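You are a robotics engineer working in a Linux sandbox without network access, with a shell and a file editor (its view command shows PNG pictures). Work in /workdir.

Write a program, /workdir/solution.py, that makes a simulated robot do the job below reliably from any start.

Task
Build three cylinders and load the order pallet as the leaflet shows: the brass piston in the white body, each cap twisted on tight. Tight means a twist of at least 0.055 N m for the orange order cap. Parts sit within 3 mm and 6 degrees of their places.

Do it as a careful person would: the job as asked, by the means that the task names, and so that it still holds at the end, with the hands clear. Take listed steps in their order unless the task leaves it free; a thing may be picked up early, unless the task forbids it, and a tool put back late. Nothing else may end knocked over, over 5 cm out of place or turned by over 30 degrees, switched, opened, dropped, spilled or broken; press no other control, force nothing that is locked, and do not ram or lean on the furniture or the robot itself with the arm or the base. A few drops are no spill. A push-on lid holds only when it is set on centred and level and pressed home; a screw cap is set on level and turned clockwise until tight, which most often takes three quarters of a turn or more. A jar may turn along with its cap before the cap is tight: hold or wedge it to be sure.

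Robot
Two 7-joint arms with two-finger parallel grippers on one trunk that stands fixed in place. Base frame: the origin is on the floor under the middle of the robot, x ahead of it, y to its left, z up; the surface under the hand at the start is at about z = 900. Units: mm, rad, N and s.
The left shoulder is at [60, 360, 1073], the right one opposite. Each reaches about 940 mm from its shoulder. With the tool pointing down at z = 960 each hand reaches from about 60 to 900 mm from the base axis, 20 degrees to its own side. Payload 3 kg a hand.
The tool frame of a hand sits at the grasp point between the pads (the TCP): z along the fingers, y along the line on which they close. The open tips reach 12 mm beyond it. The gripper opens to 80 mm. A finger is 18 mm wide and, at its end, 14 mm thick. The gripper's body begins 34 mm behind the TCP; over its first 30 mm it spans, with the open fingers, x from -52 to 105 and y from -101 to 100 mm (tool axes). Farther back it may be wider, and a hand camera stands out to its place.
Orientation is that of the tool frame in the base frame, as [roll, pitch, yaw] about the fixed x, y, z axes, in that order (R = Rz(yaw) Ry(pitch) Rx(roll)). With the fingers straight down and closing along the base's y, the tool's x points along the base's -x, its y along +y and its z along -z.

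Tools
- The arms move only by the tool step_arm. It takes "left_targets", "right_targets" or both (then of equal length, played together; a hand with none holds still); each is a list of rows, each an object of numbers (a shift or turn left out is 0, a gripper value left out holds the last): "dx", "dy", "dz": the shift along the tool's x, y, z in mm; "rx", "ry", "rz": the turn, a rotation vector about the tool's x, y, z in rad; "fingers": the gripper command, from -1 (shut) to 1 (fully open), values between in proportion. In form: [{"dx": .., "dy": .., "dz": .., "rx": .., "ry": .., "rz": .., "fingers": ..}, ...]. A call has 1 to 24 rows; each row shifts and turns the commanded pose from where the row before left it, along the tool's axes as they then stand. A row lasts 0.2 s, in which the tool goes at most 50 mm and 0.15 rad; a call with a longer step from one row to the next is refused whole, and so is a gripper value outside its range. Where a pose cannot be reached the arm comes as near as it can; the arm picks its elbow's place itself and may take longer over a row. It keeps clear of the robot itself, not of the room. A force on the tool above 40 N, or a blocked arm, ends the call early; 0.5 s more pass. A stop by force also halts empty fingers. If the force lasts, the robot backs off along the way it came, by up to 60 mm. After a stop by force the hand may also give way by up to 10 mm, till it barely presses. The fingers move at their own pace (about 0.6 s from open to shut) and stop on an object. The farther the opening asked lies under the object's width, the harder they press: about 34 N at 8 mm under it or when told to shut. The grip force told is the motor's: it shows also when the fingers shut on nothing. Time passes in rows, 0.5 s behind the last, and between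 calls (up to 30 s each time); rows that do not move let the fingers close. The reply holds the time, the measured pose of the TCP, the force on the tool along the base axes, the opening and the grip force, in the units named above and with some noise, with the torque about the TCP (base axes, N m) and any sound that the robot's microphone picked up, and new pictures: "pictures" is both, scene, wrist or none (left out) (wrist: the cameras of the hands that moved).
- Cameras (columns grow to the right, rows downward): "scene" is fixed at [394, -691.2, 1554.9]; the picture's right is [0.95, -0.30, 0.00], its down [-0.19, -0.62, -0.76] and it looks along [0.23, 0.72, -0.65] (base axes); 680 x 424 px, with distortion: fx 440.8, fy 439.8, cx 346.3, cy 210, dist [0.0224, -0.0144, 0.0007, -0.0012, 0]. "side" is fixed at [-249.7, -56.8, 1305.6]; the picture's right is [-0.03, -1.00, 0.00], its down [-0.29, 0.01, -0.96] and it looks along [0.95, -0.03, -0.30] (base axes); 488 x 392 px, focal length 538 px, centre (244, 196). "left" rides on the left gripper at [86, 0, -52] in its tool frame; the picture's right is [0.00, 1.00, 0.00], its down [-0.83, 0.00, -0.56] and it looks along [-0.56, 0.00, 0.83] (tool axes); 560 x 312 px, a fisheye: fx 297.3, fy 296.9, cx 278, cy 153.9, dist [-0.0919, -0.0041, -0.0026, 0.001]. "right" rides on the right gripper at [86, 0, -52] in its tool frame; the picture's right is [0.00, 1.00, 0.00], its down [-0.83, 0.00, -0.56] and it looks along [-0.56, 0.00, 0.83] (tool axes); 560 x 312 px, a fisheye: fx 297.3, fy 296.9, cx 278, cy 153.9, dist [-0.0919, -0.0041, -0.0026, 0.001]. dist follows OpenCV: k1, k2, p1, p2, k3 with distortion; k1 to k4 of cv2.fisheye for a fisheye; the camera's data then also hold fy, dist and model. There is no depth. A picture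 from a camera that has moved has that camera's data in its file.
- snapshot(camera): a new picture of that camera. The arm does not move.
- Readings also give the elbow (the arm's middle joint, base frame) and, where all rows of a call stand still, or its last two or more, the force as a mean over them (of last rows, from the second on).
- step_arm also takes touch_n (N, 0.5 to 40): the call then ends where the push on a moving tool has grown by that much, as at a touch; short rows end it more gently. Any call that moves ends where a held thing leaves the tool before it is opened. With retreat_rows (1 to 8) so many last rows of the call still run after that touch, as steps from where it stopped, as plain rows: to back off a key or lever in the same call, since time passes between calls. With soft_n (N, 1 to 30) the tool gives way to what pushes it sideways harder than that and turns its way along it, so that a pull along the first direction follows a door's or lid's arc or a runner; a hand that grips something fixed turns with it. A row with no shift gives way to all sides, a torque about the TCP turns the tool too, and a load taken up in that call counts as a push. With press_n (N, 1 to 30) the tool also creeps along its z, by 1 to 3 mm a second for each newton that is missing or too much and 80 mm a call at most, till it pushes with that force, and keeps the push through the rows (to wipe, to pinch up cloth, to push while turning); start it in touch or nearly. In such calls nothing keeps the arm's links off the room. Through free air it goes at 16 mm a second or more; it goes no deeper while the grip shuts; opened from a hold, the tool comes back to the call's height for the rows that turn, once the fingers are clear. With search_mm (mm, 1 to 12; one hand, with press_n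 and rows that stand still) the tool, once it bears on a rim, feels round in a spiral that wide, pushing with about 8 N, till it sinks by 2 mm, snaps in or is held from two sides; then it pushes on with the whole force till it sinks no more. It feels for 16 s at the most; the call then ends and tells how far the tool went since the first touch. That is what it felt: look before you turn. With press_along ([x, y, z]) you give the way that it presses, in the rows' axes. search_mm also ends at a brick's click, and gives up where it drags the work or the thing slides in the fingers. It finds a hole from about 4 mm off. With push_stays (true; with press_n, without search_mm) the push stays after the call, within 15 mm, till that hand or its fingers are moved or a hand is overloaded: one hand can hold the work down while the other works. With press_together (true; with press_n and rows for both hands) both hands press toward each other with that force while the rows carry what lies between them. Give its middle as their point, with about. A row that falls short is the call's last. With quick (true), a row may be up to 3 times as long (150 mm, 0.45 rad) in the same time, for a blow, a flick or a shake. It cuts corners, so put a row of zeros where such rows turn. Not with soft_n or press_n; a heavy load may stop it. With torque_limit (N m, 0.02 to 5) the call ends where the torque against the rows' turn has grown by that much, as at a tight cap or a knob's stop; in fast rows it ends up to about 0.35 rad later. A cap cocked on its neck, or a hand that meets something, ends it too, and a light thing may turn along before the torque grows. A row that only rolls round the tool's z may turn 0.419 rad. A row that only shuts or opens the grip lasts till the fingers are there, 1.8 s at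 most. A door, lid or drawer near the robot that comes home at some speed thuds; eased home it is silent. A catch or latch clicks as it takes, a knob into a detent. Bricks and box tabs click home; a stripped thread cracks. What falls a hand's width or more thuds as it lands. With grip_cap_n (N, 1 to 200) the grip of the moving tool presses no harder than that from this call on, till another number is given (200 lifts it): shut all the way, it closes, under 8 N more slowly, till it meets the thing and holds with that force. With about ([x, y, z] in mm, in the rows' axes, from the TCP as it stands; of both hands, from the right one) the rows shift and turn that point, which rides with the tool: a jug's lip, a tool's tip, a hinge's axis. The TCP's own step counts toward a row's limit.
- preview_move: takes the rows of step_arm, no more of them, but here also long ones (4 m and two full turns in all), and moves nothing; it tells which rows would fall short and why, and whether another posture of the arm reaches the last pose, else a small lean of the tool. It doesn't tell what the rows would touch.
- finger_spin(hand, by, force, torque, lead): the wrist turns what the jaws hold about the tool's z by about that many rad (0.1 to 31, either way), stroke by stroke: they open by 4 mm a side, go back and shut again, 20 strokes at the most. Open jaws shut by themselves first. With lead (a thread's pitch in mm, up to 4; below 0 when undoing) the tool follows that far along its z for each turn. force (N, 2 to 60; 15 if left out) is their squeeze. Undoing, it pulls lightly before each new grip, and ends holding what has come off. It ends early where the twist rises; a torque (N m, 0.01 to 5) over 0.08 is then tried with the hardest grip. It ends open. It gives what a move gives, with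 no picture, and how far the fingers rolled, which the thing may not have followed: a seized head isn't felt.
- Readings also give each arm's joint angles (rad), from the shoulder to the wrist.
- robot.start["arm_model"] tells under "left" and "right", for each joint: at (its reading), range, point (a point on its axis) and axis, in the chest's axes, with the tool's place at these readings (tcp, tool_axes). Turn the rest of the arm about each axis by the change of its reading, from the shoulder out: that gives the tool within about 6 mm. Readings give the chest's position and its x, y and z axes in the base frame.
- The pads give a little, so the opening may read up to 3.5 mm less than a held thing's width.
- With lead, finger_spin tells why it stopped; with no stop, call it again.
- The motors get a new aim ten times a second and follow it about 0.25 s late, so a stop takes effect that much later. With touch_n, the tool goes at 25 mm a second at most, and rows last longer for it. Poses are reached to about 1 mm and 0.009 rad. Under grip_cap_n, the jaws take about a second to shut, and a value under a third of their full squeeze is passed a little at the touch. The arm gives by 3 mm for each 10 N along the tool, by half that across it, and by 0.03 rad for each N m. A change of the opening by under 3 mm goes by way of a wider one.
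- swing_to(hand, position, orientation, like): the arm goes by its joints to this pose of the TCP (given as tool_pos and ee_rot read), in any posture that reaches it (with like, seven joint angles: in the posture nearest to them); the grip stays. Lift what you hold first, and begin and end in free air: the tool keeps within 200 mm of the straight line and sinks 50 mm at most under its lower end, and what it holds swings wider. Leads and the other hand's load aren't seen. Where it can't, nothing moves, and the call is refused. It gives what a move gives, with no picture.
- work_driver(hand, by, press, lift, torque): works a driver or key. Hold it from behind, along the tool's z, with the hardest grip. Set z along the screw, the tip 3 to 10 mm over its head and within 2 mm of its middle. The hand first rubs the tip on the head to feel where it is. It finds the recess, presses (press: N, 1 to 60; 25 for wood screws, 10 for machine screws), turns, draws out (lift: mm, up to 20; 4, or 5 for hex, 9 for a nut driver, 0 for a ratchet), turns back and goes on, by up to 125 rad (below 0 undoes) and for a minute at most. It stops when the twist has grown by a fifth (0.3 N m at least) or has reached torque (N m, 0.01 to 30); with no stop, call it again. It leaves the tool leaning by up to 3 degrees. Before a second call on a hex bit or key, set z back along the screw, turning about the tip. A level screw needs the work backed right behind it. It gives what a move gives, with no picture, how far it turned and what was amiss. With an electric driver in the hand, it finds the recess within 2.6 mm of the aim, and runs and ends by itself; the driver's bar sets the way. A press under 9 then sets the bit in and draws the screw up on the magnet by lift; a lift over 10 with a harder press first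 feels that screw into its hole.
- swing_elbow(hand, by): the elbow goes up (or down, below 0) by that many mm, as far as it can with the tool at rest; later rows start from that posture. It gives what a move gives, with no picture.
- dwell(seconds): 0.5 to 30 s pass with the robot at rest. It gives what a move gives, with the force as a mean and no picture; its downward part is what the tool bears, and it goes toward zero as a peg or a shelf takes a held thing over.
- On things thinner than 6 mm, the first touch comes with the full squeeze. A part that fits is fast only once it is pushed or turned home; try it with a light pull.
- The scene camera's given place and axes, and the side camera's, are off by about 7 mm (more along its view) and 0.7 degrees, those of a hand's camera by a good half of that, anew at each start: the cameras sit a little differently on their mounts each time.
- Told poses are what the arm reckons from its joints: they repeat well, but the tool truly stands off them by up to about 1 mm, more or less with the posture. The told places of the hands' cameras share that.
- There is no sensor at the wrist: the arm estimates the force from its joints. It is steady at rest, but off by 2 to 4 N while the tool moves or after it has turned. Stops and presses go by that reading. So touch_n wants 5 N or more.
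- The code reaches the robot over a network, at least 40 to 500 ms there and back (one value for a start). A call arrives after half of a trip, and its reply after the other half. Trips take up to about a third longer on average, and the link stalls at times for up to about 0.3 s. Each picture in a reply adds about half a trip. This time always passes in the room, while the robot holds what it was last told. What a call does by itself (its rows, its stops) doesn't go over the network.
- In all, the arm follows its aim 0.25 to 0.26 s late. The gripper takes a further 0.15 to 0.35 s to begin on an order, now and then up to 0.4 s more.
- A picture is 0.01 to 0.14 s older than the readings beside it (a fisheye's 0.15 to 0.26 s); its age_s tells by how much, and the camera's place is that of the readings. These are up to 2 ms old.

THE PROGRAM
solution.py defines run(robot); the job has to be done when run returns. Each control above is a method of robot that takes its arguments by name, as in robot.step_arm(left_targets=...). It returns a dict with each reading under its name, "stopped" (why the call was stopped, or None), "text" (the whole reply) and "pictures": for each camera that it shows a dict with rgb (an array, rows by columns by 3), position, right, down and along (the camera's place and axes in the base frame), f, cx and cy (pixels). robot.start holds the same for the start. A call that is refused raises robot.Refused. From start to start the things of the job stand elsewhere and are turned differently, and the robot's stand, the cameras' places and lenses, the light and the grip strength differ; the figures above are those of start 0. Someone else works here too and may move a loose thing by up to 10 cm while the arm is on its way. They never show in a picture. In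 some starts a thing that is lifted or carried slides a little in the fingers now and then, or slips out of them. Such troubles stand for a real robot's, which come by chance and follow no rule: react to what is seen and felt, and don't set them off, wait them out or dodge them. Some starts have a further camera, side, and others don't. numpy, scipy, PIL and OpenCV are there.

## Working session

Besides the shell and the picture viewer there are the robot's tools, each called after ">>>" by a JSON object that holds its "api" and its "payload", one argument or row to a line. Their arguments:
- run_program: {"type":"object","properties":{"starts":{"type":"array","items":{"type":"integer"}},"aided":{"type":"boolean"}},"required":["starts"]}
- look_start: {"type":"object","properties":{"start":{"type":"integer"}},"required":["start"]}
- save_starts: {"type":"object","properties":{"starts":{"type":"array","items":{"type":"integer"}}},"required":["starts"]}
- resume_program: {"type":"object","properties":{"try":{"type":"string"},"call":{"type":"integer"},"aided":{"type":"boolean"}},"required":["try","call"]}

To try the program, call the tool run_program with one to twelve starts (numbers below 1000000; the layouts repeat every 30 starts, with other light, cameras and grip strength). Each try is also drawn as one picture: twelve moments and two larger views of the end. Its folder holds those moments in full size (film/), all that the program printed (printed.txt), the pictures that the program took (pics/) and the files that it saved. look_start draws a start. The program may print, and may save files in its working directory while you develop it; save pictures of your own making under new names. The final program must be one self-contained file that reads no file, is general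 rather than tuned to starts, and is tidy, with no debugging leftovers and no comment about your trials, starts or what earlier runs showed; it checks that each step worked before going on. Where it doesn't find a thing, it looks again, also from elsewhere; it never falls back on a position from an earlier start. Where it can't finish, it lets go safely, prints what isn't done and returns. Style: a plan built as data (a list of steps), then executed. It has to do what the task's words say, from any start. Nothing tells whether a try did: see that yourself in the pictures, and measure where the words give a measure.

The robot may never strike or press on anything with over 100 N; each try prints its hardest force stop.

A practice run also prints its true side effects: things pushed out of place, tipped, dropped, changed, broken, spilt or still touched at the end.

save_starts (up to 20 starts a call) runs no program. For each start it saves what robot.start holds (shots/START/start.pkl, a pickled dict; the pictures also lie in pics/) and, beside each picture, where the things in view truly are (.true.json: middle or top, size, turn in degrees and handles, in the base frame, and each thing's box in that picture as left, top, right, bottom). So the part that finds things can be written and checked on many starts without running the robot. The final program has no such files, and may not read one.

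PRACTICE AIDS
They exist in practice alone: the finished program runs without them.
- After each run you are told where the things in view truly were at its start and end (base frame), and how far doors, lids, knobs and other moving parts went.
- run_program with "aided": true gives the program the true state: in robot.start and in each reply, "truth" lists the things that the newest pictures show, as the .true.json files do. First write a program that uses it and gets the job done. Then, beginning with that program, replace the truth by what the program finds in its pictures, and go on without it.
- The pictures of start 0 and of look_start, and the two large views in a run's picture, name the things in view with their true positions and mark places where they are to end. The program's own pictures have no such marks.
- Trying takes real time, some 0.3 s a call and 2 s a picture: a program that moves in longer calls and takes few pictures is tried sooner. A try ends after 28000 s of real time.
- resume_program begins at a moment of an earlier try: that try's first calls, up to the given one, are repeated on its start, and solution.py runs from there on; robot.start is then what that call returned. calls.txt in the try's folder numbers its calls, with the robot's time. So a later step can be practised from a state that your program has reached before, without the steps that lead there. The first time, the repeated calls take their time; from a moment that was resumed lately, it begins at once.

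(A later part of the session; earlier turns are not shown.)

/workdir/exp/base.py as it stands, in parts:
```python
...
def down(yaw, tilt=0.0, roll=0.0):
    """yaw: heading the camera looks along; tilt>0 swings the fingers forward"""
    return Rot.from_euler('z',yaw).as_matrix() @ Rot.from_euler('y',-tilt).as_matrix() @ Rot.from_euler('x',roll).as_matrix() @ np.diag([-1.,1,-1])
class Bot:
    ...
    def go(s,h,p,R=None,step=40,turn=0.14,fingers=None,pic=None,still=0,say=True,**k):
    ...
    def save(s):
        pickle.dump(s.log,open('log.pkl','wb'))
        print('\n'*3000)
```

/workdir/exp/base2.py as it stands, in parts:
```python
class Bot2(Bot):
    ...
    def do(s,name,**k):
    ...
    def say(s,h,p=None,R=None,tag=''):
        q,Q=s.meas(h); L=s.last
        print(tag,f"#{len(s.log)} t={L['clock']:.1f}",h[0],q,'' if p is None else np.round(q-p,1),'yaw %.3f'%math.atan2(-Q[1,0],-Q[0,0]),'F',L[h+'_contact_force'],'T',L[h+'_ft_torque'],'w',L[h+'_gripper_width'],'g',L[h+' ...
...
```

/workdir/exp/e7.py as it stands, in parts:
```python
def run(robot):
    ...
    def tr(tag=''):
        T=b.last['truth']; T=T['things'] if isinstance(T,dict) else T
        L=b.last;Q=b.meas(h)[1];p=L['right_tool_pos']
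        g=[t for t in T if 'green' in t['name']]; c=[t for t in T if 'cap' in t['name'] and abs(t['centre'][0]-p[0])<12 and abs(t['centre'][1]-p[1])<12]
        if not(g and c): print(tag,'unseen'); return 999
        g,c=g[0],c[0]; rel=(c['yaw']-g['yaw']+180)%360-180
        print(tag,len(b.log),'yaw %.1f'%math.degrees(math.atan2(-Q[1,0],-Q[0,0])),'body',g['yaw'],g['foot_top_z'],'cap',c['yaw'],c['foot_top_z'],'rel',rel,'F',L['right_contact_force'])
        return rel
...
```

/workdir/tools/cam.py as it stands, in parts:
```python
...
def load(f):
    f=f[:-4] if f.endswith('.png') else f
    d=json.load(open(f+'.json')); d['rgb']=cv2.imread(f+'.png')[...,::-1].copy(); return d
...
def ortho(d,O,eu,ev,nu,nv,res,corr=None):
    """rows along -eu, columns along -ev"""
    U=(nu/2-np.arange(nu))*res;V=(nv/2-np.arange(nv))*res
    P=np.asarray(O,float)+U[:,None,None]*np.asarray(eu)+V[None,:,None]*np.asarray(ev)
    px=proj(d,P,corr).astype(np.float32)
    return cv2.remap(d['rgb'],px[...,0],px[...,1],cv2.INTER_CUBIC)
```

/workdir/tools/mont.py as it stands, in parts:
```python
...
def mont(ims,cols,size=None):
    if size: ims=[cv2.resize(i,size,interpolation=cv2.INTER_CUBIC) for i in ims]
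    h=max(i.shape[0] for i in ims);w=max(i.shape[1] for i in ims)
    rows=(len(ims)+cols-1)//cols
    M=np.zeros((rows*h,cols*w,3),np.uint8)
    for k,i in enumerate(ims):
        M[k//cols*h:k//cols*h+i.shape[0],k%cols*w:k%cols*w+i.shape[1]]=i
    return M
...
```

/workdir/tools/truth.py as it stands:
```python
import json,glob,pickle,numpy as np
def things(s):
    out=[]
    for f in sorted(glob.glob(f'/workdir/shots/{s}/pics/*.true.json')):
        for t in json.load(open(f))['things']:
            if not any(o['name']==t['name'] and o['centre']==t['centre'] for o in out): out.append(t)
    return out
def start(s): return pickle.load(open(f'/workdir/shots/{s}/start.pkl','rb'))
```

View /tmp/a.png

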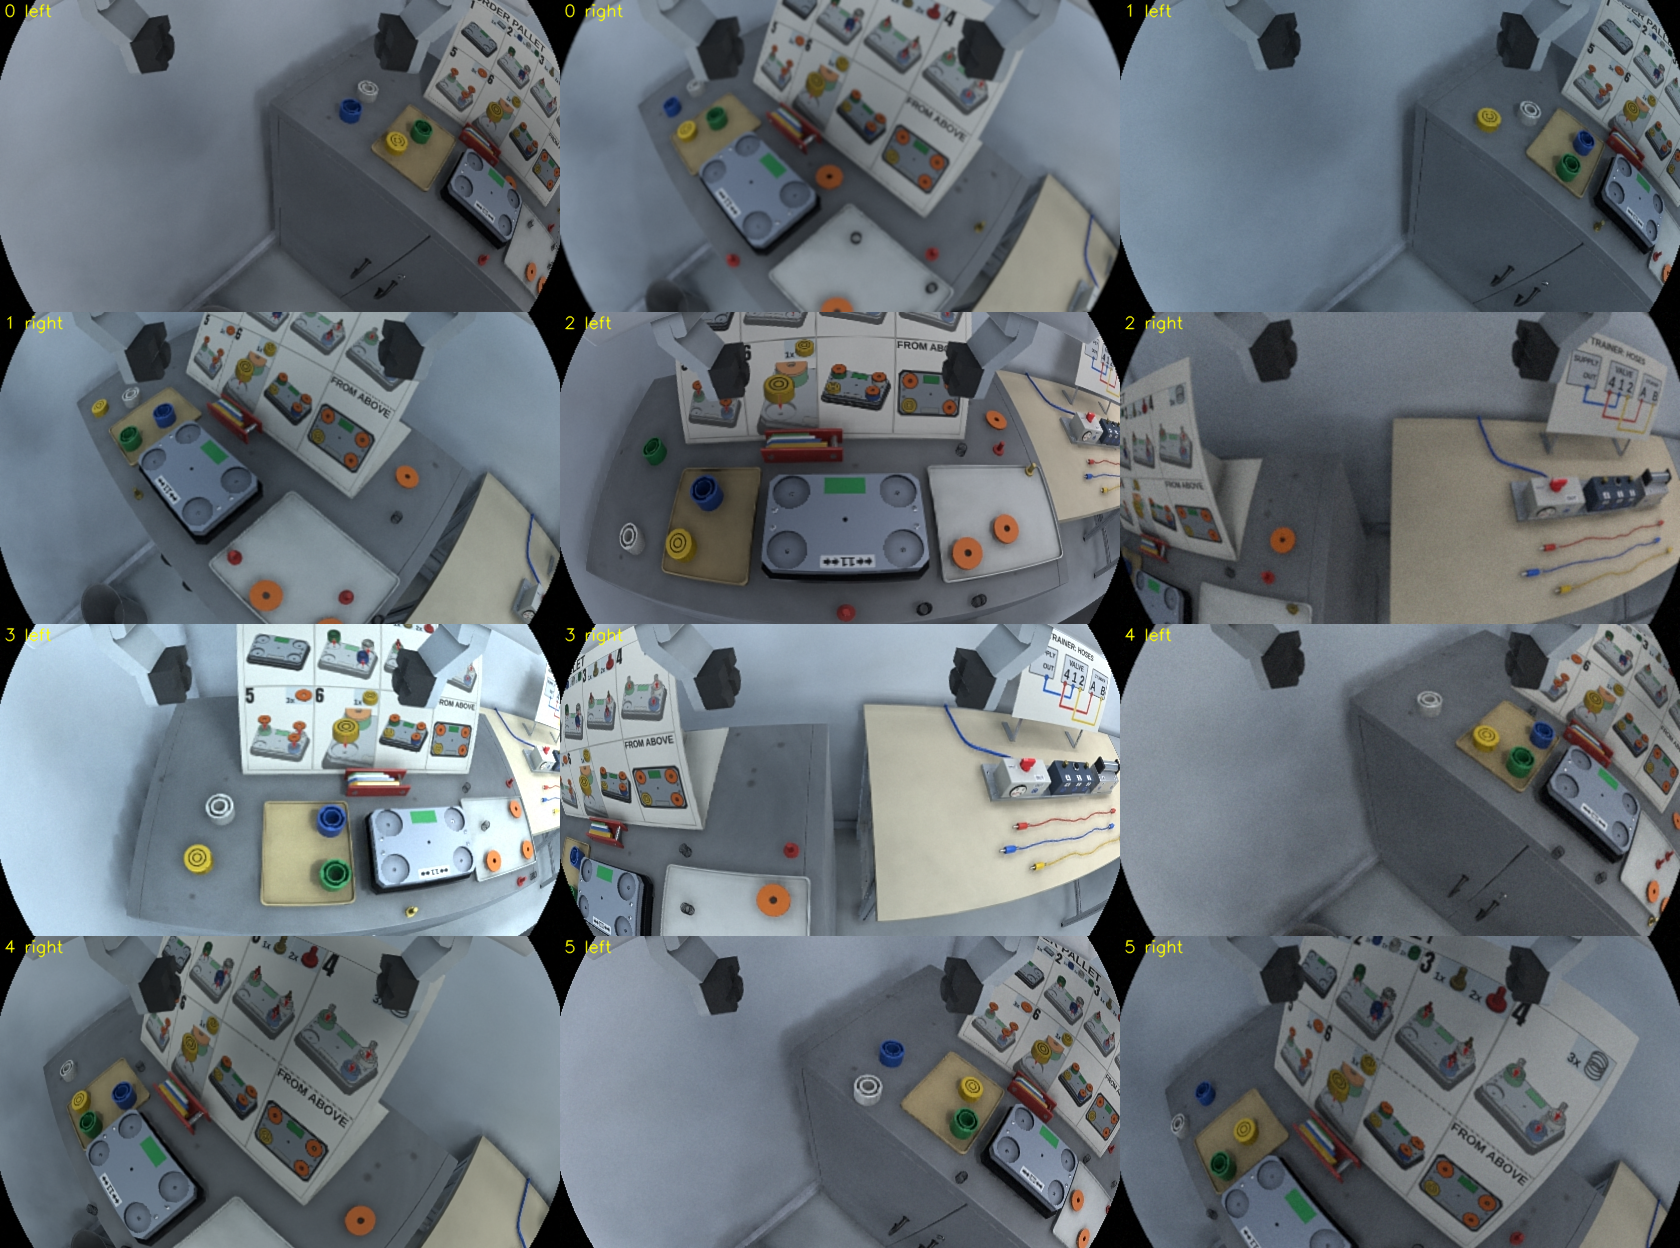

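```bash
cd /workdir; python3 tools/stats.py | cut -c1-170; cat > exp/e8.py <<'E'
def run(robot):
    b=Bot2(robot)
    b.go('left',[450,330,1200],down(0),say=False)
    c=robot.start['pictures']['scene']
    al=np.array(c['along']);ri=np.array(c['right']);dn=np.array(c['down']);P=np.array(c['position'])
    al/=np.linalg.norm(al); ri-=al*(al@ri); ri/=np.linalg.norm(ri); dn=np.cross(al,ri)
    # tool y along the view, z along picture down
    for k,(R,d) in enumerate([(np.stack([-ri,-al*-1,dn],1),380),(np.stack([al,ri,dn],1),380),(np.stack([ri,-al,dn],1),380),(np.stack([-al,-ri,dn],1),380)]):
        R=R.copy(); R[:,1]=np.cross(R[:,2],R[:,0])
        p=P+al*d+dn*50
        try:
            r=b.do('swing_to',hand='right',position=p.tolist(),orientation=Rot.from_matrix(R).as_euler('xyz').tolist())
            b.say('right',p)
            b.do('step_arm',right_targets=[{'fingers':1 if k%2 else 0},{}],pictures='both')
        except robot.Refused as e: print(k,e)
    b.save()
E
cat exp/base.py exp/base2.py exp/e8.py > solution.py
```

```text
0 [618.0, -30.0] 135.0 leaf [239.  10.] hex None btray None ptray [  10. -206.] base [-458. -416.] tilts {0}
1 [653.0, -65.0] 135.0 leaf [233.  34.] hex None btray None ptray [  11. -206.] base [-508. -416.] tilts {0}
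2 [358.0, 466.0] -180.0 leaf None hex [117.  54.] btray [ 10. 168.] ptray None base [-358. -466.] tilts {0}
3 [408.0, 366.0] -180.0 leaf None hex None btray [ 10. 168.] ptray [  10. -206.] base [-408. -366.] tilts {0}
4 [618.0, -30.0] 135.0 leaf [233.  35.] hex None btray None ptray [  10. -206.] base [-458. -416.] tilts {0}
5 [583.0, -65.0] 135.0 leaf [237.  33.] hex [117.  54.] btray None ptray None base [-458. -366.] tilts {0}
6 [547.0, -101.0] 135.0 leaf None hex None btray [ 10. 168.] ptray [  10. -205.] base [-458. -315.] tilts {0}
7 [653.0, -65.0] 135.0 leaf [239.  35.] hex None btray None ptray [  11. -206.] base [-508. -416.] tilts {0}
8 [408.0, 366.0] -180.0 leaf None hex None btray [ 10. 168.] ptray [  10. -206.] base [-408. -366.] tilts {0, 9}
9 [689.0, 41.0] 135.0 leaf [234.  57.] hex None btray None ptray [  10. -206.] base [-458. -516.] tilts {0}
10 [408.0, 366.0] -180.0 leaf None hex None btray [ 10. 168.] ptray [  10. -206.] base [-408. -366.] tilts {0, 9}
11 [583.0, -65.0] 135.0 leaf [245.  18.] hex [117.  54.] btray None ptray None base [-458. -366.] tilts {0}
12 [653.0, 6.0] 135.0 leaf [233.  34.] hex None btray None ptray [  11. -206.] base [-457. -466.] tilts {0}
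13 no pallet [('order leaflet', [842.0, -276.0, 1033.0], -135.0), ('order body tray', [779.0, -24.0, 904.0], -135.0), ('order parts tray', [515.0, -288.0, 904.0], -135.0)
14 [618.0, -30.0] 135.0 leaf [233.  35.] hex None btray None ptray [  10. -206.] base [-458. -416.] tilts {0}
15 no pallet [('order leaflet', [771.0, -276.0, 1033.0], -135.0), ('order body tray', [709.0, -24.0, 904.0], -135.0), ('order parts tray', [444.0, -288.0, 904.0], -135.0)
16 [408.0, 366.0] -180.0 leaf None hex None btray [ 10. 168.] ptray [  10. -206.] base [-408. -366.] tilts {0, 90}
17 [458.0, 466.0] -180.0 leaf None hex [117.  54.] btray [ 10. 168.] ptray None base [-458. -466.] tilts {0}
18 [618.0, -30.0] 135.0 leaf [233.  35.] hex None btray None ptray [  10. -206.] base [-458. -416.] tilts {0}
19 [547.0, -101.0] 135.0 leaf [243.  43.] hex None btray None ptray [  10. -205.] base [-458. -315.] tilts {0}
20 [508.0, 366.0] -180.0 leaf None hex None btray [  5. 177.] ptray [  10. -206.] base [-508. -366.] tilts {0}
21 [408.0, 366.0] -180.0 leaf None hex None btray [ 10. 168.] ptray [  10. -206.] base [-408. -366.] tilts {0}
22 [618.0, -30.0] 135.0 leaf [239.  51.] hex None btray None ptray [  10. -206.] base [-458. -416.] tilts {0, 1}
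23 [408.0, 416.0] -180.0 leaf None hex [117.  54.] btray [ -6. 175.] ptray None base [-408. -416.] tilts {0, 8}
24 [618.0, -101.0] 135.0 leaf None hex [117.  54.] btray None ptray [   9. -206.] base [-508. -366.] tilts {0, 9}
25 [689.0, -30.0] 135.0 leaf [239.  27.] hex None btray None ptray [  10. -206.] base [-508. -466.] tilts {0}
26 [689.0, 41.0] 135.0 leaf [233.  33.] hex None btray None ptray [  10. -206.] base [-458. -516.] tilts {0, 1}
27 [458.0, 416.0] -180.0 leaf None hex None btray [ 10. 168.] ptray [  10. -206.] base [-458. -416.] tilts {0, 9}
28 [618.0, -101.0] 135.0 leaf [233.  35.] hex None btray None ptray [   9. -206.] base [-508. -366.] tilts {0}
29 [583.0, -65.0] 135.0 leaf [238.  26.] hex None btray None ptray [  10. -206.] base [-458. -366.] tilts {0, 8}
```

View /tmp/a.png

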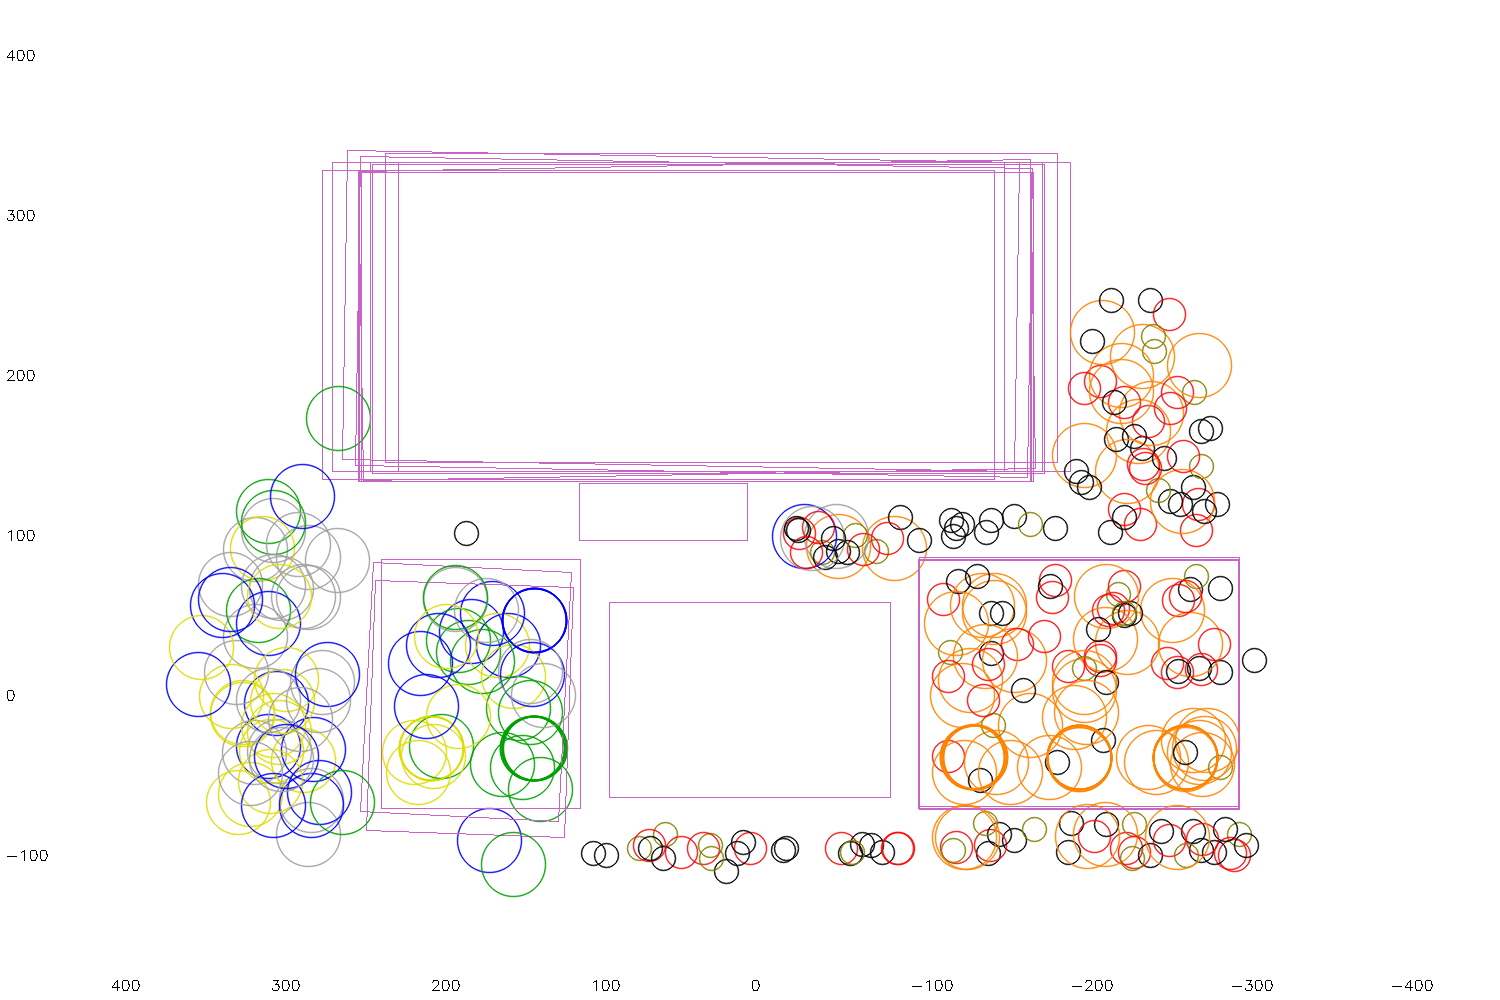

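>>> {"api": "run_program", "payload": {
  "starts": [3],
  "aided": true
}}

```text
start 3: the program ran to its end; ended at 23 s after 9 calls; force stops 0; side effects: none; picture: runs/013_start3/film.png
truly, at the start (base frame, mm): green order body middle [378.0, 501.0, 916.0], turned -90.0 degrees; red order piston middle [530.0, 86.0, 910.0], turned 173.0 degrees; black order spring middle [518.0, 233.0, 907.0], turned 158.0 degrees; white order body middle [478.0, 659.0, 911.0], turned 168.0 degrees; brass order piston middle [317.0, 391.0, 910.0], turned 69.0 degrees; black order spring middle [437.0, 215.0, 911.0], turned 97.0 degrees; blue order body middle [458.0, 501.0, 916.0], turned -10.0 degrees; red order piston middle [315.0, 131.0, 910.0], turned -81.0 degrees; black order spring middle [314.0, 84.0, 907.0], turned 132.0 degrees; data carrier middle [399.0, 683.0, 909.0], turned -24.0 degrees; orange order cap middle [464.0, 102.0, 908.0], turned 125.0 degrees; orange order cap middle [369.0, 212.0, 908.0], turned 14.0 degrees; orange order cap middle [372.0, 94.0, 908.0], turned 90.0 degrees; order parts tray middle [418.0, 160.0, 904.0], turned -90.0 degrees; order body tray middle [418.0, 534.0, 904.0], turned -90.0 degrees; order pallet middle [408.0, 366.0, 920.0], turned -180.0 degrees
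truly, at the end (base frame, mm): green order body middle [378.0, 501.0, 916.0], turned -90.0 degrees; red order piston middle [530.0, 86.0, 910.0], turned 173.0 degrees; black order spring middle [518.0, 233.0, 907.0], turned 158.0 degrees; white order body middle [478.0, 659.0, 911.0], turned 168.0 degrees; brass order piston middle [317.0, 391.0, 910.0], turned 69.0 degrees; black order spring middle [437.0, 215.0, 911.0], turned 97.0 degrees; blue order body middle [458.0, 501.0, 916.0], turned -10.0 degrees; red order piston middle [315.0, 131.0, 910.0], turned -81.0 degrees; black order spring middle [314.0, 84.0, 907.0], turned 132.0 degrees; data carrier middle [399.0, 683.0, 909.0], turned -24.0 degrees; orange order cap middle [464.0, 102.0, 908.0], turned 125.0 degrees; orange order cap middle [369.0, 212.0, 908.0], turned 14.0 degrees; orange order cap middle [372.0, 94.0, 908.0], turned 90.0 degrees; order pallet middle [408.0, 366.0, 920.0], turned -180.0 degrees; order leaflet middle [646.0, 424.0, 1033.0], turned -89.0 degrees; hex key set middle [525.0, 420.0, 914.0], turned -90.0 degrees
```

```bash
cd /workdir; ls runs/013_start3/pics; grep -v '^$' runs/013_start3/printed.txt; python3 - <<'E'
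import sys,glob,pickle; sys.path.insert(0,'tools')
from cam import *; from mont import *
log=pickle.load(open('runs/013_start3/log.pkl','rb'))
ims=[]
for f in sorted(glob.glob('runs/013_start3/pics/00[1-9]_scene.png')):
    n=int(f.split('/')[-1][:3]); d=load(f); r=log[n-1][2]
    p=np.array(r['right_tool_pos']);R=Rot.from_euler('xyz',r['right_ee_rot']).as_matrix()
    ri=np.array(d['right']); k=int(np.argmax(abs(R.T@ri))); s=np.sign((R.T@ri)[k])
    res=0.4
    im=ortho(d,p-R[:,2]*75,-R[:,2],-R[:,k]*s,500,750,res)[...,::-1].copy()
    im=np.clip(im*1.3,0,255).astype(np.uint8)
    for a in range(-140,141,20):
        x=int(375+a/res); cv2.line(im,(x,490),(x,499),(0,255,255),1); cv2.putText(im,str(int(a*s)),(x-12,487),0,.35,(0,255,255))
        for z in range(-160,21,20): cv2.circle(im,(x,int(250+(z+75)/res)),1,(0,0,255),-1)
    for z in range(-160,21,20): cv2.putText(im,str(z),(2,int(250+(z+75)/res)+4),0,.35,(0,255,255))
    ims.append(lab(im,'xyz'[k]))
cv2.imwrite('/tmp/a.png',mont(ims,2))
E
```

```text
000_left.json
000_left.png
000_right.json
000_right.png
000_scene.json
000_scene.png
000_side.json
000_side.png
004_right.json
004_right.png
004_scene.json
004_scene.png
007_right.json
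007_right.png
007_scene.json
007_scene.png
009_right.json
009_right.png
009_scene.json
009_scene.png
011_right.json
011_right.png
011_scene.json
011_scene.png
 #2 t=5.2 r [ 106.9   51.8 1341.8] [ 0.5 -0.2 -0.1] yaw -0.744 F [2.4, -2.0, 0.9] T [-0.24, 0.17, -0.37] w 80.0 g 0.1
 #4 t=13.2 r [ 106.4   51.7 1341.3] [-0.  -0.3 -0.6] yaw -2.318 F [-4.5, 2.0, -1.5] T [0.21, -0.18, 0.38] w 40.0 g 0.0
 #6 t=17.6 r [ 106.    51.8 1341.6] [-0.4 -0.2 -0.3] yaw 2.398 F [-3.7, 2.5, 0.2] T [0.28, -0.16, 0.33] w 80.0 g 0.0
 #8 t=21.9 r [ 106.5   51.8 1341.9] [ 0.1 -0.2  0. ] yaw 0.826 F [0.6, 1.5, 0.3] T [0.0, -0.03, -0.05] w 40.0 g 0.0
```

View /tmp/a.png

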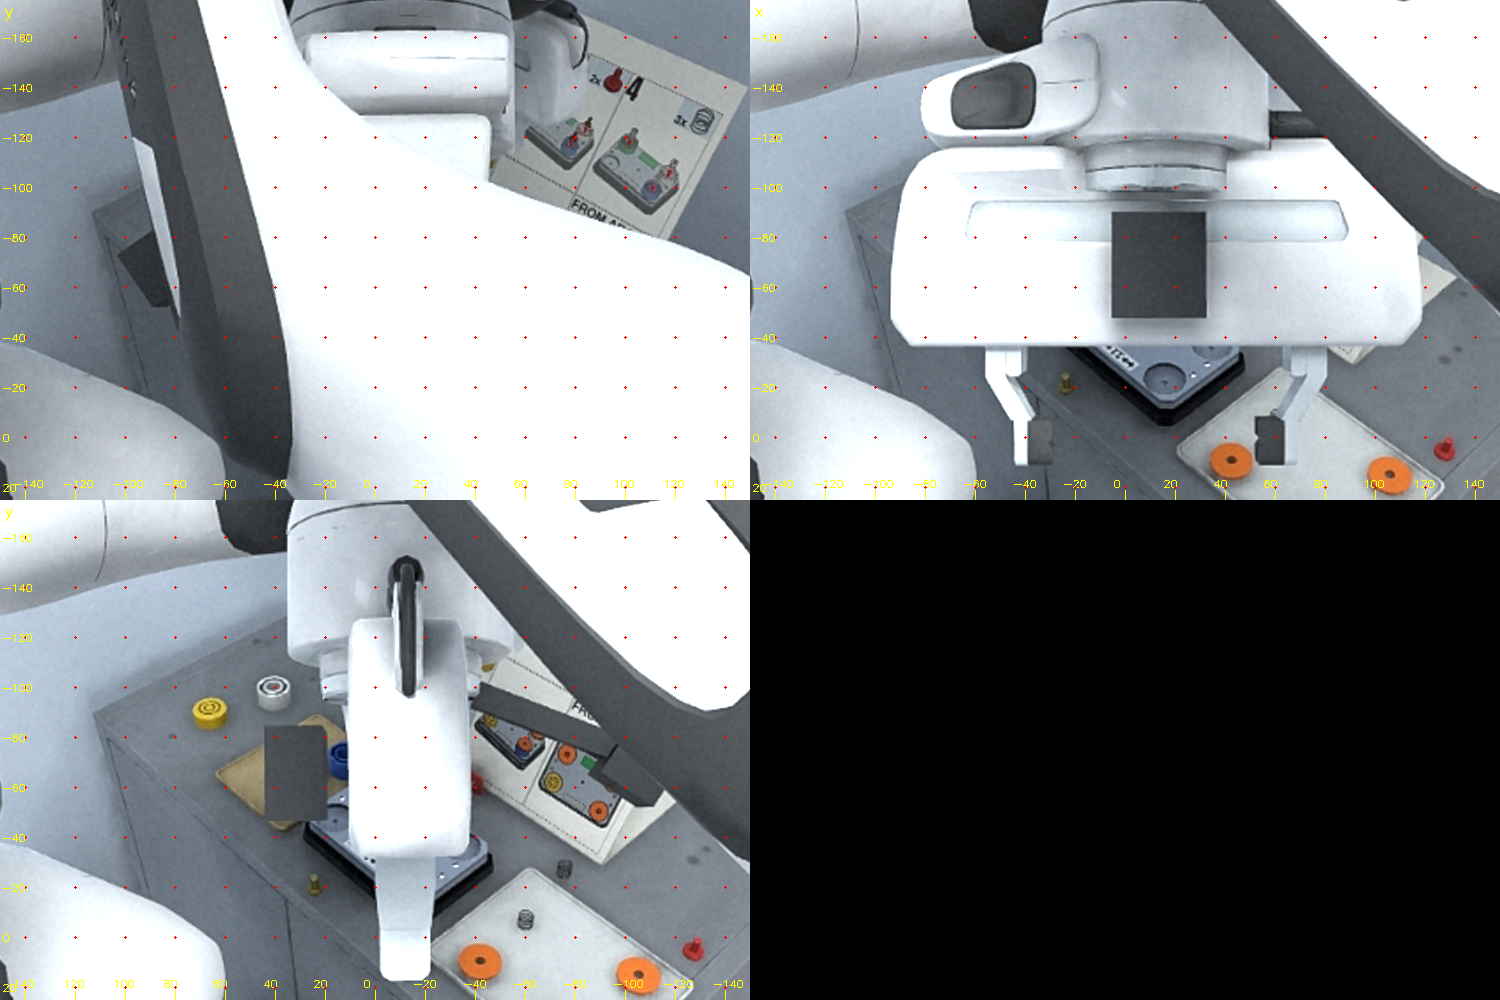

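```bash
cd /workdir
cat exp/e6.py; grep -v '^$' runs/011_start0/printed.txt | cut -c1-200 | head -70
```

```text
def run(robot):
    b=Bot2(robot); h=b.h='right'
    def tr(tag=''):
        T=b.last['truth']; T=T['things'] if isinstance(T,dict) else T
        g=[t for t in T if 'green' in t['name']][0]; c=[t for t in T if 'cap' in t['name'] and abs(t['centre'][0]-554)<12 and abs(t['centre'][1]+47)<12][0]
        pl=[t for t in T if 'pallet' in t['name']]
        L=b.last;Q=b.meas(h)[1]
        print(tag,len(b.log),'yaw %.0f'%math.degrees(math.atan2(-Q[1,0],-Q[0,0])),L['right_tool_pos'],'body',g['yaw'],g['centre'][:2],'cap',c['yaw'],c['foot_top_z'],'rel',(c['yaw']-g['yaw']+180)%360-180,'F',L['right_contact_force'],'Tz',L['right_ft_torque'][2],pl and (pl[0]['centre'][:2],pl[0]['yaw']))
    p,R=b.pose(h)
    b.go(h,p+[0,0,6],R); b.go(h,p+[-0.7,0,6],down(math.radians(100))); tr()
    b.go(h,p+[-0.7,0,-6],None,step=2,touch_n=6); tr()
    for press,n in ((5,12),(10,4),(15,4),(22,4),(30,4)):
        for i in range(n):
            r=b.do('step_arm',right_targets=[{'rz':0.07}]*2,press_n=press); tr(press)
    b.do('snapshot',camera='right')
    b.grip(h,50); tr()
    b.go(h,b.pose(h)[0]+[0,0,30],None,pic='wrist'); tr()
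    b.save()
 #1 t=63.2 r [555.5 -46.9 982. ] [-0.5 -0.2 -0.4] yaw -0.786 F [-0.3, -0.6, 0.3] T [0.12, -0.02, -0.03] w 38.7 g 33.8
 #2 t=67.8 r [555.2 -46.7 981.9] [-0.1  0.  -0.5] yaw 1.748 F [-1.3, 0.6, 0.4] T [-0.07, 0.14, 0.29] w 38.7 g 34.2
 2 yaw 100 [555.2, -46.7, 981.9] body 47.0 [554.0, -47.0] cap -170.0 [964.0, 973.0] rel 143.0 F [-1.3, 0.6, 0.4] Tz 0.29 ([618.0, -30.0], 135.0)
STOPPED stopped in row 5 (right hand): the force on the tool changed by as much as was asked; the commanded pose now lies on the row's line, as far along as the tool got
   >> step_arm ["stopped in row 5 (right hand): the force on the tool changed by as much as was asked; the commanded pose now lies on the row's line, as far along as the tool got"]
 #3 t=69.4 r [555.5 -46.8 976.1] [ 0.2 -0.1  5.7] yaw 1.748 F [-0.5, 1.3, 1.6] T [-0.14, -0.1, 0.01] w 38.7 g 33.6
 3 yaw 100 [555.5, -46.8, 976.1] body 47.0 [554.0, -47.0] cap -170.0 [959.0, 967.0] rel 143.0 F [-0.5, 1.3, 1.6] Tz 0.01 ([618.0, -30.0], 135.0)
5 4 yaw 92 [555.3, -46.4, 975.8] body 46.0 [554.0, -47.0] cap -178.0 [958.0, 967.0] rel 136.0 F [-0.8, -0.9, 5.2] Tz 0.13 ([618.0, -30.0], 135.0)
5 5 yaw 84 [555.2, -47.0, 973.9] body 46.0 [555.0, -47.0] cap 174.0 [956.0, 966.0] rel 128.0 F [-0.3, 0.0, 0.6] Tz 0.06 ([618.0, -30.0], 135.0)
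5 6 yaw 76 [555.2, -46.5, 972.9] body 45.0 [555.0, -47.0] cap 166.0 [955.0, 964.0] rel 121.0 F [-0.1, -0.5, 4.8] Tz 0.06 ([618.0, -30.0], 135.0)
5 7 yaw 68 [555.3, -46.9, 972.9] body 45.0 [555.0, -48.0] cap 158.0 [955.0, 964.0] rel 113.0 F [-1.9, -1.1, 4.9] Tz -0.09 ([618.0, -30.0], 135.0)
5 8 yaw 60 [555.3, -46.8, 972.8] body 43.0 [555.0, -47.0] cap 150.0 [955.0, 964.0] rel 107.0 F [-1.0, 0.3, 4.6] Tz -0.05 ([618.0, -30.0], 135.0)
5 9 yaw 52 [555.5, -46.7, 972.8] body 38.0 [555.0, -47.0] cap 142.0 [955.0, 964.0] rel 104.0 F [-0.7, -0.1, 4.6] Tz -0.11 ([618.0, -30.0], 135.0)
5 10 yaw 44 [555.5, -46.6, 972.6] body 34.0 [555.0, -47.0] cap 134.0 [955.0, 964.0] rel 100.0 F [0.2, -1.5, 6.6] Tz 0.01 ([618.0, -30.0], 135.0)
5 11 yaw 36 [555.6, -46.5, 972.7] body 26.0 [555.0, -47.0] cap 126.0 [955.0, 964.0] rel 100.0 F [0.0, -1.2, 5.1] Tz -0.07 ([618.0, -30.0], 135.0)
5 12 yaw 28 [555.7, -47.0, 972.7] body 18.0 [555.0, -47.0] cap 118.0 [955.0, 964.0] rel 100.0 F [-0.7, -0.8, 5.1] Tz -0.14 ([618.0, -30.0], 135.0)
5 13 yaw 20 [555.6, -46.8, 972.7] body 11.0 [555.0, -47.0] cap 110.0 [955.0, 964.0] rel 99.0 F [0.1, 0.5, 4.1] Tz -0.08 ([618.0, -30.0], 135.0)
5 14 yaw 12 [555.8, -47.0, 972.8] body 5.0 [555.0, -47.0] cap 102.0 [955.0, 964.0] rel 97.0 F [0.7, 0.1, 3.2] Tz -0.19 ([618.0, -30.0], 135.0)
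5 15 yaw 4 [555.6, -46.7, 972.8] body 1.0 [555.0, -47.0] cap 94.0 [955.0, 964.0] rel 93.0 F [-2.5, -2.8, 6.3] Tz -0.2 ([618.0, -30.0], 135.0)
10 16 yaw -4 [555.6, -46.8, 972.7] body -7.0 [555.0, -47.0] cap 86.0 [955.0, 964.0] rel 93.0 F [-1.4, -0.9, 9.9] Tz -0.28 ([618.0, -30.0], 135.0)
10 17 yaw -12 [555.4, -46.8, 972.6] body -15.0 [555.0, -47.0] cap 78.0 [955.0, 964.0] rel 93.0 F [-2.0, -3.3, 9.1] Tz -0.27 ([618.0, -30.0], 135.0)
10 18 yaw -20 [555.2, -46.3, 972.5] body -23.0 [554.0, -46.0] cap 70.0 [955.0, 964.0] rel 93.0 F [-3.7, -4.6, 12.3] Tz -0.12 ([618.0, -30.0], 135.0)
10 19 yaw -28 [555.3, -46.6, 972.5] body -31.0 [555.0, -46.0] cap 62.0 [955.0, 964.0] rel 93.0 F [-3.2, -3.3, 9.5] Tz -0.23 ([618.0, -30.0], 135.0)
15 20 yaw -36 [555.3, -46.5, 972.4] body -39.0 [555.0, -46.0] cap 54.0 [955.0, 964.0] rel 93.0 F [-3.9, -5.9, 14.4] Tz -0.28 ([618.0, -30.0], 135.0)
15 21 yaw -44 [555.1, -46.5, 972.4] body -47.0 [555.0, -46.0] cap 46.0 [955.0, 963.0] rel 93.0 F [-2.0, -4.6, 16.8] Tz -0.27 ([618.0, -30.0], 135.0)
15 22 yaw -52 [555.1, -46.5, 972.4] body -55.0 [555.0, -46.0] cap 38.0 [955.0, 964.0] rel 93.0 F [-1.9, -4.4, 13.4] Tz -0.27 ([618.0, -30.0], 135.0)
15 23 yaw -60 [555.2, -46.6, 972.4] body -63.0 [555.0, -46.0] cap 30.0 [955.0, 964.0] rel 93.0 F [-4.9, -5.8, 15.1] Tz -0.19 ([619.0, -30.0], 135.0)
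22 24 yaw -68 [555.5, -46.5, 972.1] body -70.0 [555.0, -46.0] cap 22.0 [955.0, 963.0] rel 92.0 F [-2.8, -4.3, 20.7] Tz -0.19 ([619.0, -30.0], 135.0)
22 25 yaw -76 [555.4, -46.5, 972.1] body -79.0 [555.0, -46.0] cap 14.0 [955.0, 963.0] rel 93.0 F [-2.1, -4.9, 21.6] Tz -0.25 ([619.0, -30.0], 135.0)
22 26 yaw -84 [555.2, -46.2, 972.1] body -86.0 [555.0, -46.0] cap 7.0 [955.0, 964.0] rel 93.0 F [-3.2, -3.2, 20.5] Tz -0.14 ([619.0, -30.0], 135.0)
22 27 yaw -92 [555.1, -46.4, 971.9] body -94.0 [555.0, -46.0] cap -1.0 [955.0, 964.0] rel 93.0 F [-3.7, -5.9, 22.1] Tz -0.27 ([619.0, -30.0], 135.0)
30 28 yaw -100 [555.0, -46.3, 971.6] body -101.0 [555.0, -46.0] cap -9.0 [955.0, 964.0] rel 92.0 F [-9.6, -6.7, 32.2] Tz -0.15 ([619.0, -30.0], 135.0)
30 29 yaw -108 [555.2, -46.3, 971.4] body -109.0 [556.0, -46.0] cap -17.0 [955.0, 964.0] rel 92.0 F [-8.3, -5.1, 29.7] Tz -0.27 ([619.0, -30.0], 135.0)
30 30 yaw -116 [555.1, -46.1, 971.0] body -117.0 [555.0, -46.0] cap -25.0 [955.0, 964.0] rel 92.0 F [-5.9, -3.0, 29.7] Tz -0.33 ([619.0, -30.0], 135.0)
30 31 yaw -124 [555.4, -46.4, 970.8] body -125.0 [556.0, -46.0] cap -33.0 [955.0, 964.0] rel 92.0 F [-4.8, -3.3, 28.9] Tz -0.27 ([619.0, -30.0], 135.0)
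grip #33 t=99.1 r [555.6 -46.4 971.3]  yaw -2.172 F [2.8, -1.6, -0.5] T [0.09, -0.08, -0.42] w 49.9 g 0.0
 33 yaw -124 [555.6, -46.4, 971.3] body -125.0 [556.0, -46.0] cap -33.0 [955.0, 964.0] rel 92.0 F [2.8, -1.6, -0.5] Tz -0.42 ([620.0, -30.0], 135.0)
 #34 t=99.8 r [554.9 -46.3 988.2] [ -0.5   0.1 -12.6] yaw -2.172 F [1.5, -0.7, -2.1] T [0.09, -0.32, -0.42] w 49.9 g 0.1
 34 yaw -124 [554.9, -46.3, 988.2] body -125.0 [556.0, -46.0] cap -33.0 [955.0, 964.0] rel 92.0 F [1.5, -0.7, -2.1] Tz -0.42 ([620.0, -30.0], 135.0)
```

```bash
cd /workdir; cat exp/e7.py; grep -v '^$' runs/012_start0/printed.txt | grep -v "     T" | cut -c1-170 | tail -32
```

```text
def run(robot):
    b=Bot2(robot); h=b.h='right'
    def tr(tag=''):
        T=b.last['truth']; T=T['things'] if isinstance(T,dict) else T
        L=b.last;Q=b.meas(h)[1];p=L['right_tool_pos']
        g=[t for t in T if 'green' in t['name']]; c=[t for t in T if 'cap' in t['name'] and abs(t['centre'][0]-p[0])<12 and abs(t['centre'][1]-p[1])<12]
        if not(g and c): print(tag,'unseen'); return 999
        g,c=g[0],c[0]; rel=(c['yaw']-g['yaw']+180)%360-180
        print(tag,len(b.log),'yaw %.1f'%math.degrees(math.atan2(-Q[1,0],-Q[0,0])),'body',g['yaw'],g['foot_top_z'],'cap',c['yaw'],c['foot_top_z'],'rel',rel,'F',L['right_contact_force'])
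        return rel
    def tz(n=5):
        a=np.array([[r['left_ft_torque'][2],r['right_ft_torque'][2]] for r in (b.do('dwell',seconds=0.5) for i in range(n))]); return 'TzL %.3f TzR %.3f'%tuple(a.mean(0))
    p,R=b.pose(h)
    b.go(h,p+[0,0,6],R); b.go(h,p+[-0.7,0,6],down(math.radians(100)))
    b.go(h,p+[-0.7,0,-6],None,step=2,touch_n=6)
    for i in range(8):
        r=b.do('step_arm',right_targets=[{'rz':0.07}]*2,press_n=5)
        if tr()<109: break
    b.go(h,b.pose(h)[0]+[0,0,40],None,step=10,pic='wrist'); tr('lifted')
    b.go(h,[450,0,1150],down(math.radians(0)),pic='wrist'); tr()
    Rl=down(-math.pi/2,math.pi/2)
    c=np.array([450-2.5,0.5,1150-2.3-12-13.5])
    b.go('left',c+[0,120,0],Rl,fingers=0.6); b.go('left',c,Rl,step=15,pic='both'); b.grip('left',0,pictures='both'); tr(tz())
    for i in range(16):
        r=b.do('step_arm',right_targets=[{'rz':0.035}]); tr(tz(4))
    b.do('snapshot',camera='left')
    b.save()
STOPPED stopped in row 5 (right hand): the force on the tool changed by as much as was asked; the commanded pose now lies on the row's line, as far along as the tool got
   >> step_arm ["stopped in row 5 (right hand): the force on the tool changed by as much as was asked; the commanded pose now lies on the row's line, as far along as the 
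 #3 t=69.4 r [555.5 -46.8 976.1] [ 0.2 -0.1  5.7] yaw 1.748 F [-0.5, 1.3, 1.6] T [-0.14, -0.1, 0.01] w 38.7 g 33.6
 4 yaw 92.1 body 46.0 [934.0, 960.0] cap -178.0 [958.0, 967.0] rel 136.0 F [-0.8, -0.9, 5.2]
 5 yaw 84.1 body 46.0 [934.0, 961.0] cap 174.0 [956.0, 966.0] rel 128.0 F [-0.3, 0.0, 0.6]
 6 yaw 75.9 body 45.0 [934.0, 960.0] cap 166.0 [955.0, 964.0] rel 121.0 F [-0.8, -1.5, 6.3]
 7 yaw 67.9 body 45.0 [934.0, 959.0] cap 158.0 [955.0, 964.0] rel 113.0 F [-0.6, 0.2, 4.4]
 8 yaw 60.0 body 42.0 [934.0, 959.0] cap 150.0 [955.0, 964.0] rel 108.0 F [-1.1, 0.1, 4.9]
 #9 t=75.6 r [ 555.5  -46.9 1010.7] [ 0.2 -0.1 -2.1] yaw 1.050 F [-1.5, -1.7, -0.5] T [0.14, -0.16, -0.08] w 38.7 g 33.9
lifted 9 yaw 60.1 body 42.0 [972.0, 997.0] cap 150.0 [993.0, 1002.0] rel 108.0 F [-1.5, -1.7, -0.5]
 #10 t=77.8 r [ 450.4   -0.2 1148.7] [ 0.4 -0.2 -1.3] yaw 0.002 F [1.5, 0.3, 0.6] T [-0.01, -0.12, -0.23] w 38.7 g 33.9
 10 yaw 0.1 body -18.0 [1110.0, 1136.0] cap 90.0 [1131.0, 1140.0] rel 108.0 F [1.5, 0.3, 0.6]
 #11 t=81.4 l [ 446.8  120.4 1122.3] [-0.7 -0.1  0.1] yaw -1.664 F [-2.0, 2.7, -2.1] T [-0.5, 0.19, 0.31] w 64.2 g 0.1
 #12 t=83.5 l [ 448.1    0.4 1121.8] [ 0.6 -0.1 -0.4] yaw -0.992 F [-2.7, 2.3, -0.7] T [-0.3, 0.21, 0.3] w 64.2 g 0.1
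grip #13 t=85.5 l [ 448.5    0.6 1121.5]  yaw 0.075 F [-0.2, 2.3, -2.0] T [-0.36, 0.26, 0.32] w 39.3 g 33.7
TzL 0.344 TzR -0.248 18 yaw 0.2 body -18.0 [1110.0, 1136.0] cap 90.0 [1131.0, 1140.0] rel 108.0 F [-1.9, 0.7, -0.3]
TzL 0.260 TzR -0.253 23 yaw -2.1 body -18.0 [1110.0, 1136.0] cap 88.0 [1132.0, 1141.0] rel 106.0 F [-2.9, 0.2, -1.1]
TzL 0.280 TzR -0.207 28 yaw -4.0 body -18.0 [1110.0, 1136.0] cap 86.0 [1131.0, 1140.0] rel 104.0 F [-1.9, -1.1, 0.1]
TzL 0.270 TzR -0.102 33 yaw -6.1 body -18.0 [1110.0, 1136.0] cap 84.0 [1131.0, 1140.0] rel 102.0 F [-2.3, -1.7, 0.1]
TzL 0.297 TzR -0.117 38 yaw -7.8 body -18.0 [1110.0, 1136.0] cap 82.0 [1131.0, 1140.0] rel 100.0 F [-2.7, -0.7, -1.6]
TzL 0.245 TzR -0.122 43 yaw -10.1 body -18.0 [1110.0, 1136.0] cap 80.0 [1131.0, 1141.0] rel 98.0 F [-2.7, -0.7, -0.4]
TzL 0.300 TzR -0.120 48 yaw -11.9 body -18.0 [1110.0, 1136.0] cap 78.0 [1131.0, 1140.0] rel 96.0 F [-2.6, -1.0, 1.1]
TzL 0.375 TzR -0.180 53 yaw -13.9 body -18.0 [1110.0, 1136.0] cap 76.0 [1131.0, 1140.0] rel 94.0 F [-2.4, -0.7, 0.1]
TzL 0.160 TzR -0.140 58 yaw -15.6 body -18.0 [1110.0, 1136.0] cap 74.0 [1131.0, 1140.0] rel 92.0 F [-1.9, -1.7, 0.4]
TzL -0.145 TzR 0.223 63 yaw -17.3 body -19.0 [1110.0, 1136.0] cap 73.0 [1131.0, 1140.0] rel 92.0 F [-5.1, -3.0, 0.1]
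TzL 0.095 TzR 0.143 68 yaw -19.4 body -20.0 [1110.0, 1136.0] cap 73.0 [1131.0, 1140.0] rel 93.0 F [-2.6, -3.2, -0.3]
TzL 0.043 TzR 0.065 73 yaw -21.5 body -20.0 [1110.0, 1136.0] cap 73.0 [1131.0, 1140.0] rel 93.0 F [-1.2, -1.7, 0.9]
TzL 0.060 TzR 0.028 78 yaw -23.8 body -20.0 [1110.0, 1136.0] cap 73.0 [1131.0, 1140.0] rel 93.0 F [-3.1, -2.4, 1.0]
TzL 0.130 TzR 0.090 83 yaw -25.7 body -20.0 [1110.0, 1136.0] cap 73.0 [1131.0, 1140.0] rel 93.0 F [-1.6, -3.8, 1.1]
TzL -0.005 TzR 0.170 88 yaw -27.6 body -20.0 [1110.0, 1136.0] cap 72.0 [1131.0, 1140.0] rel 92.0 F [0.7, -3.3, -1.7]
TzL -0.020 TzR 0.195 93 yaw -29.6 body -20.0 [1111.0, 1136.0] cap 72.0 [1132.0, 1140.0] rel 92.0 F [1.9, -3.1, -0.4]
TzL -0.185 TzR 0.148 98 yaw -31.4 body -22.0 [1110.0, 1136.0] cap 71.0 [1131.0, 1140.0] rel 93.0 F [0.6, -2.2, -0.7]
```

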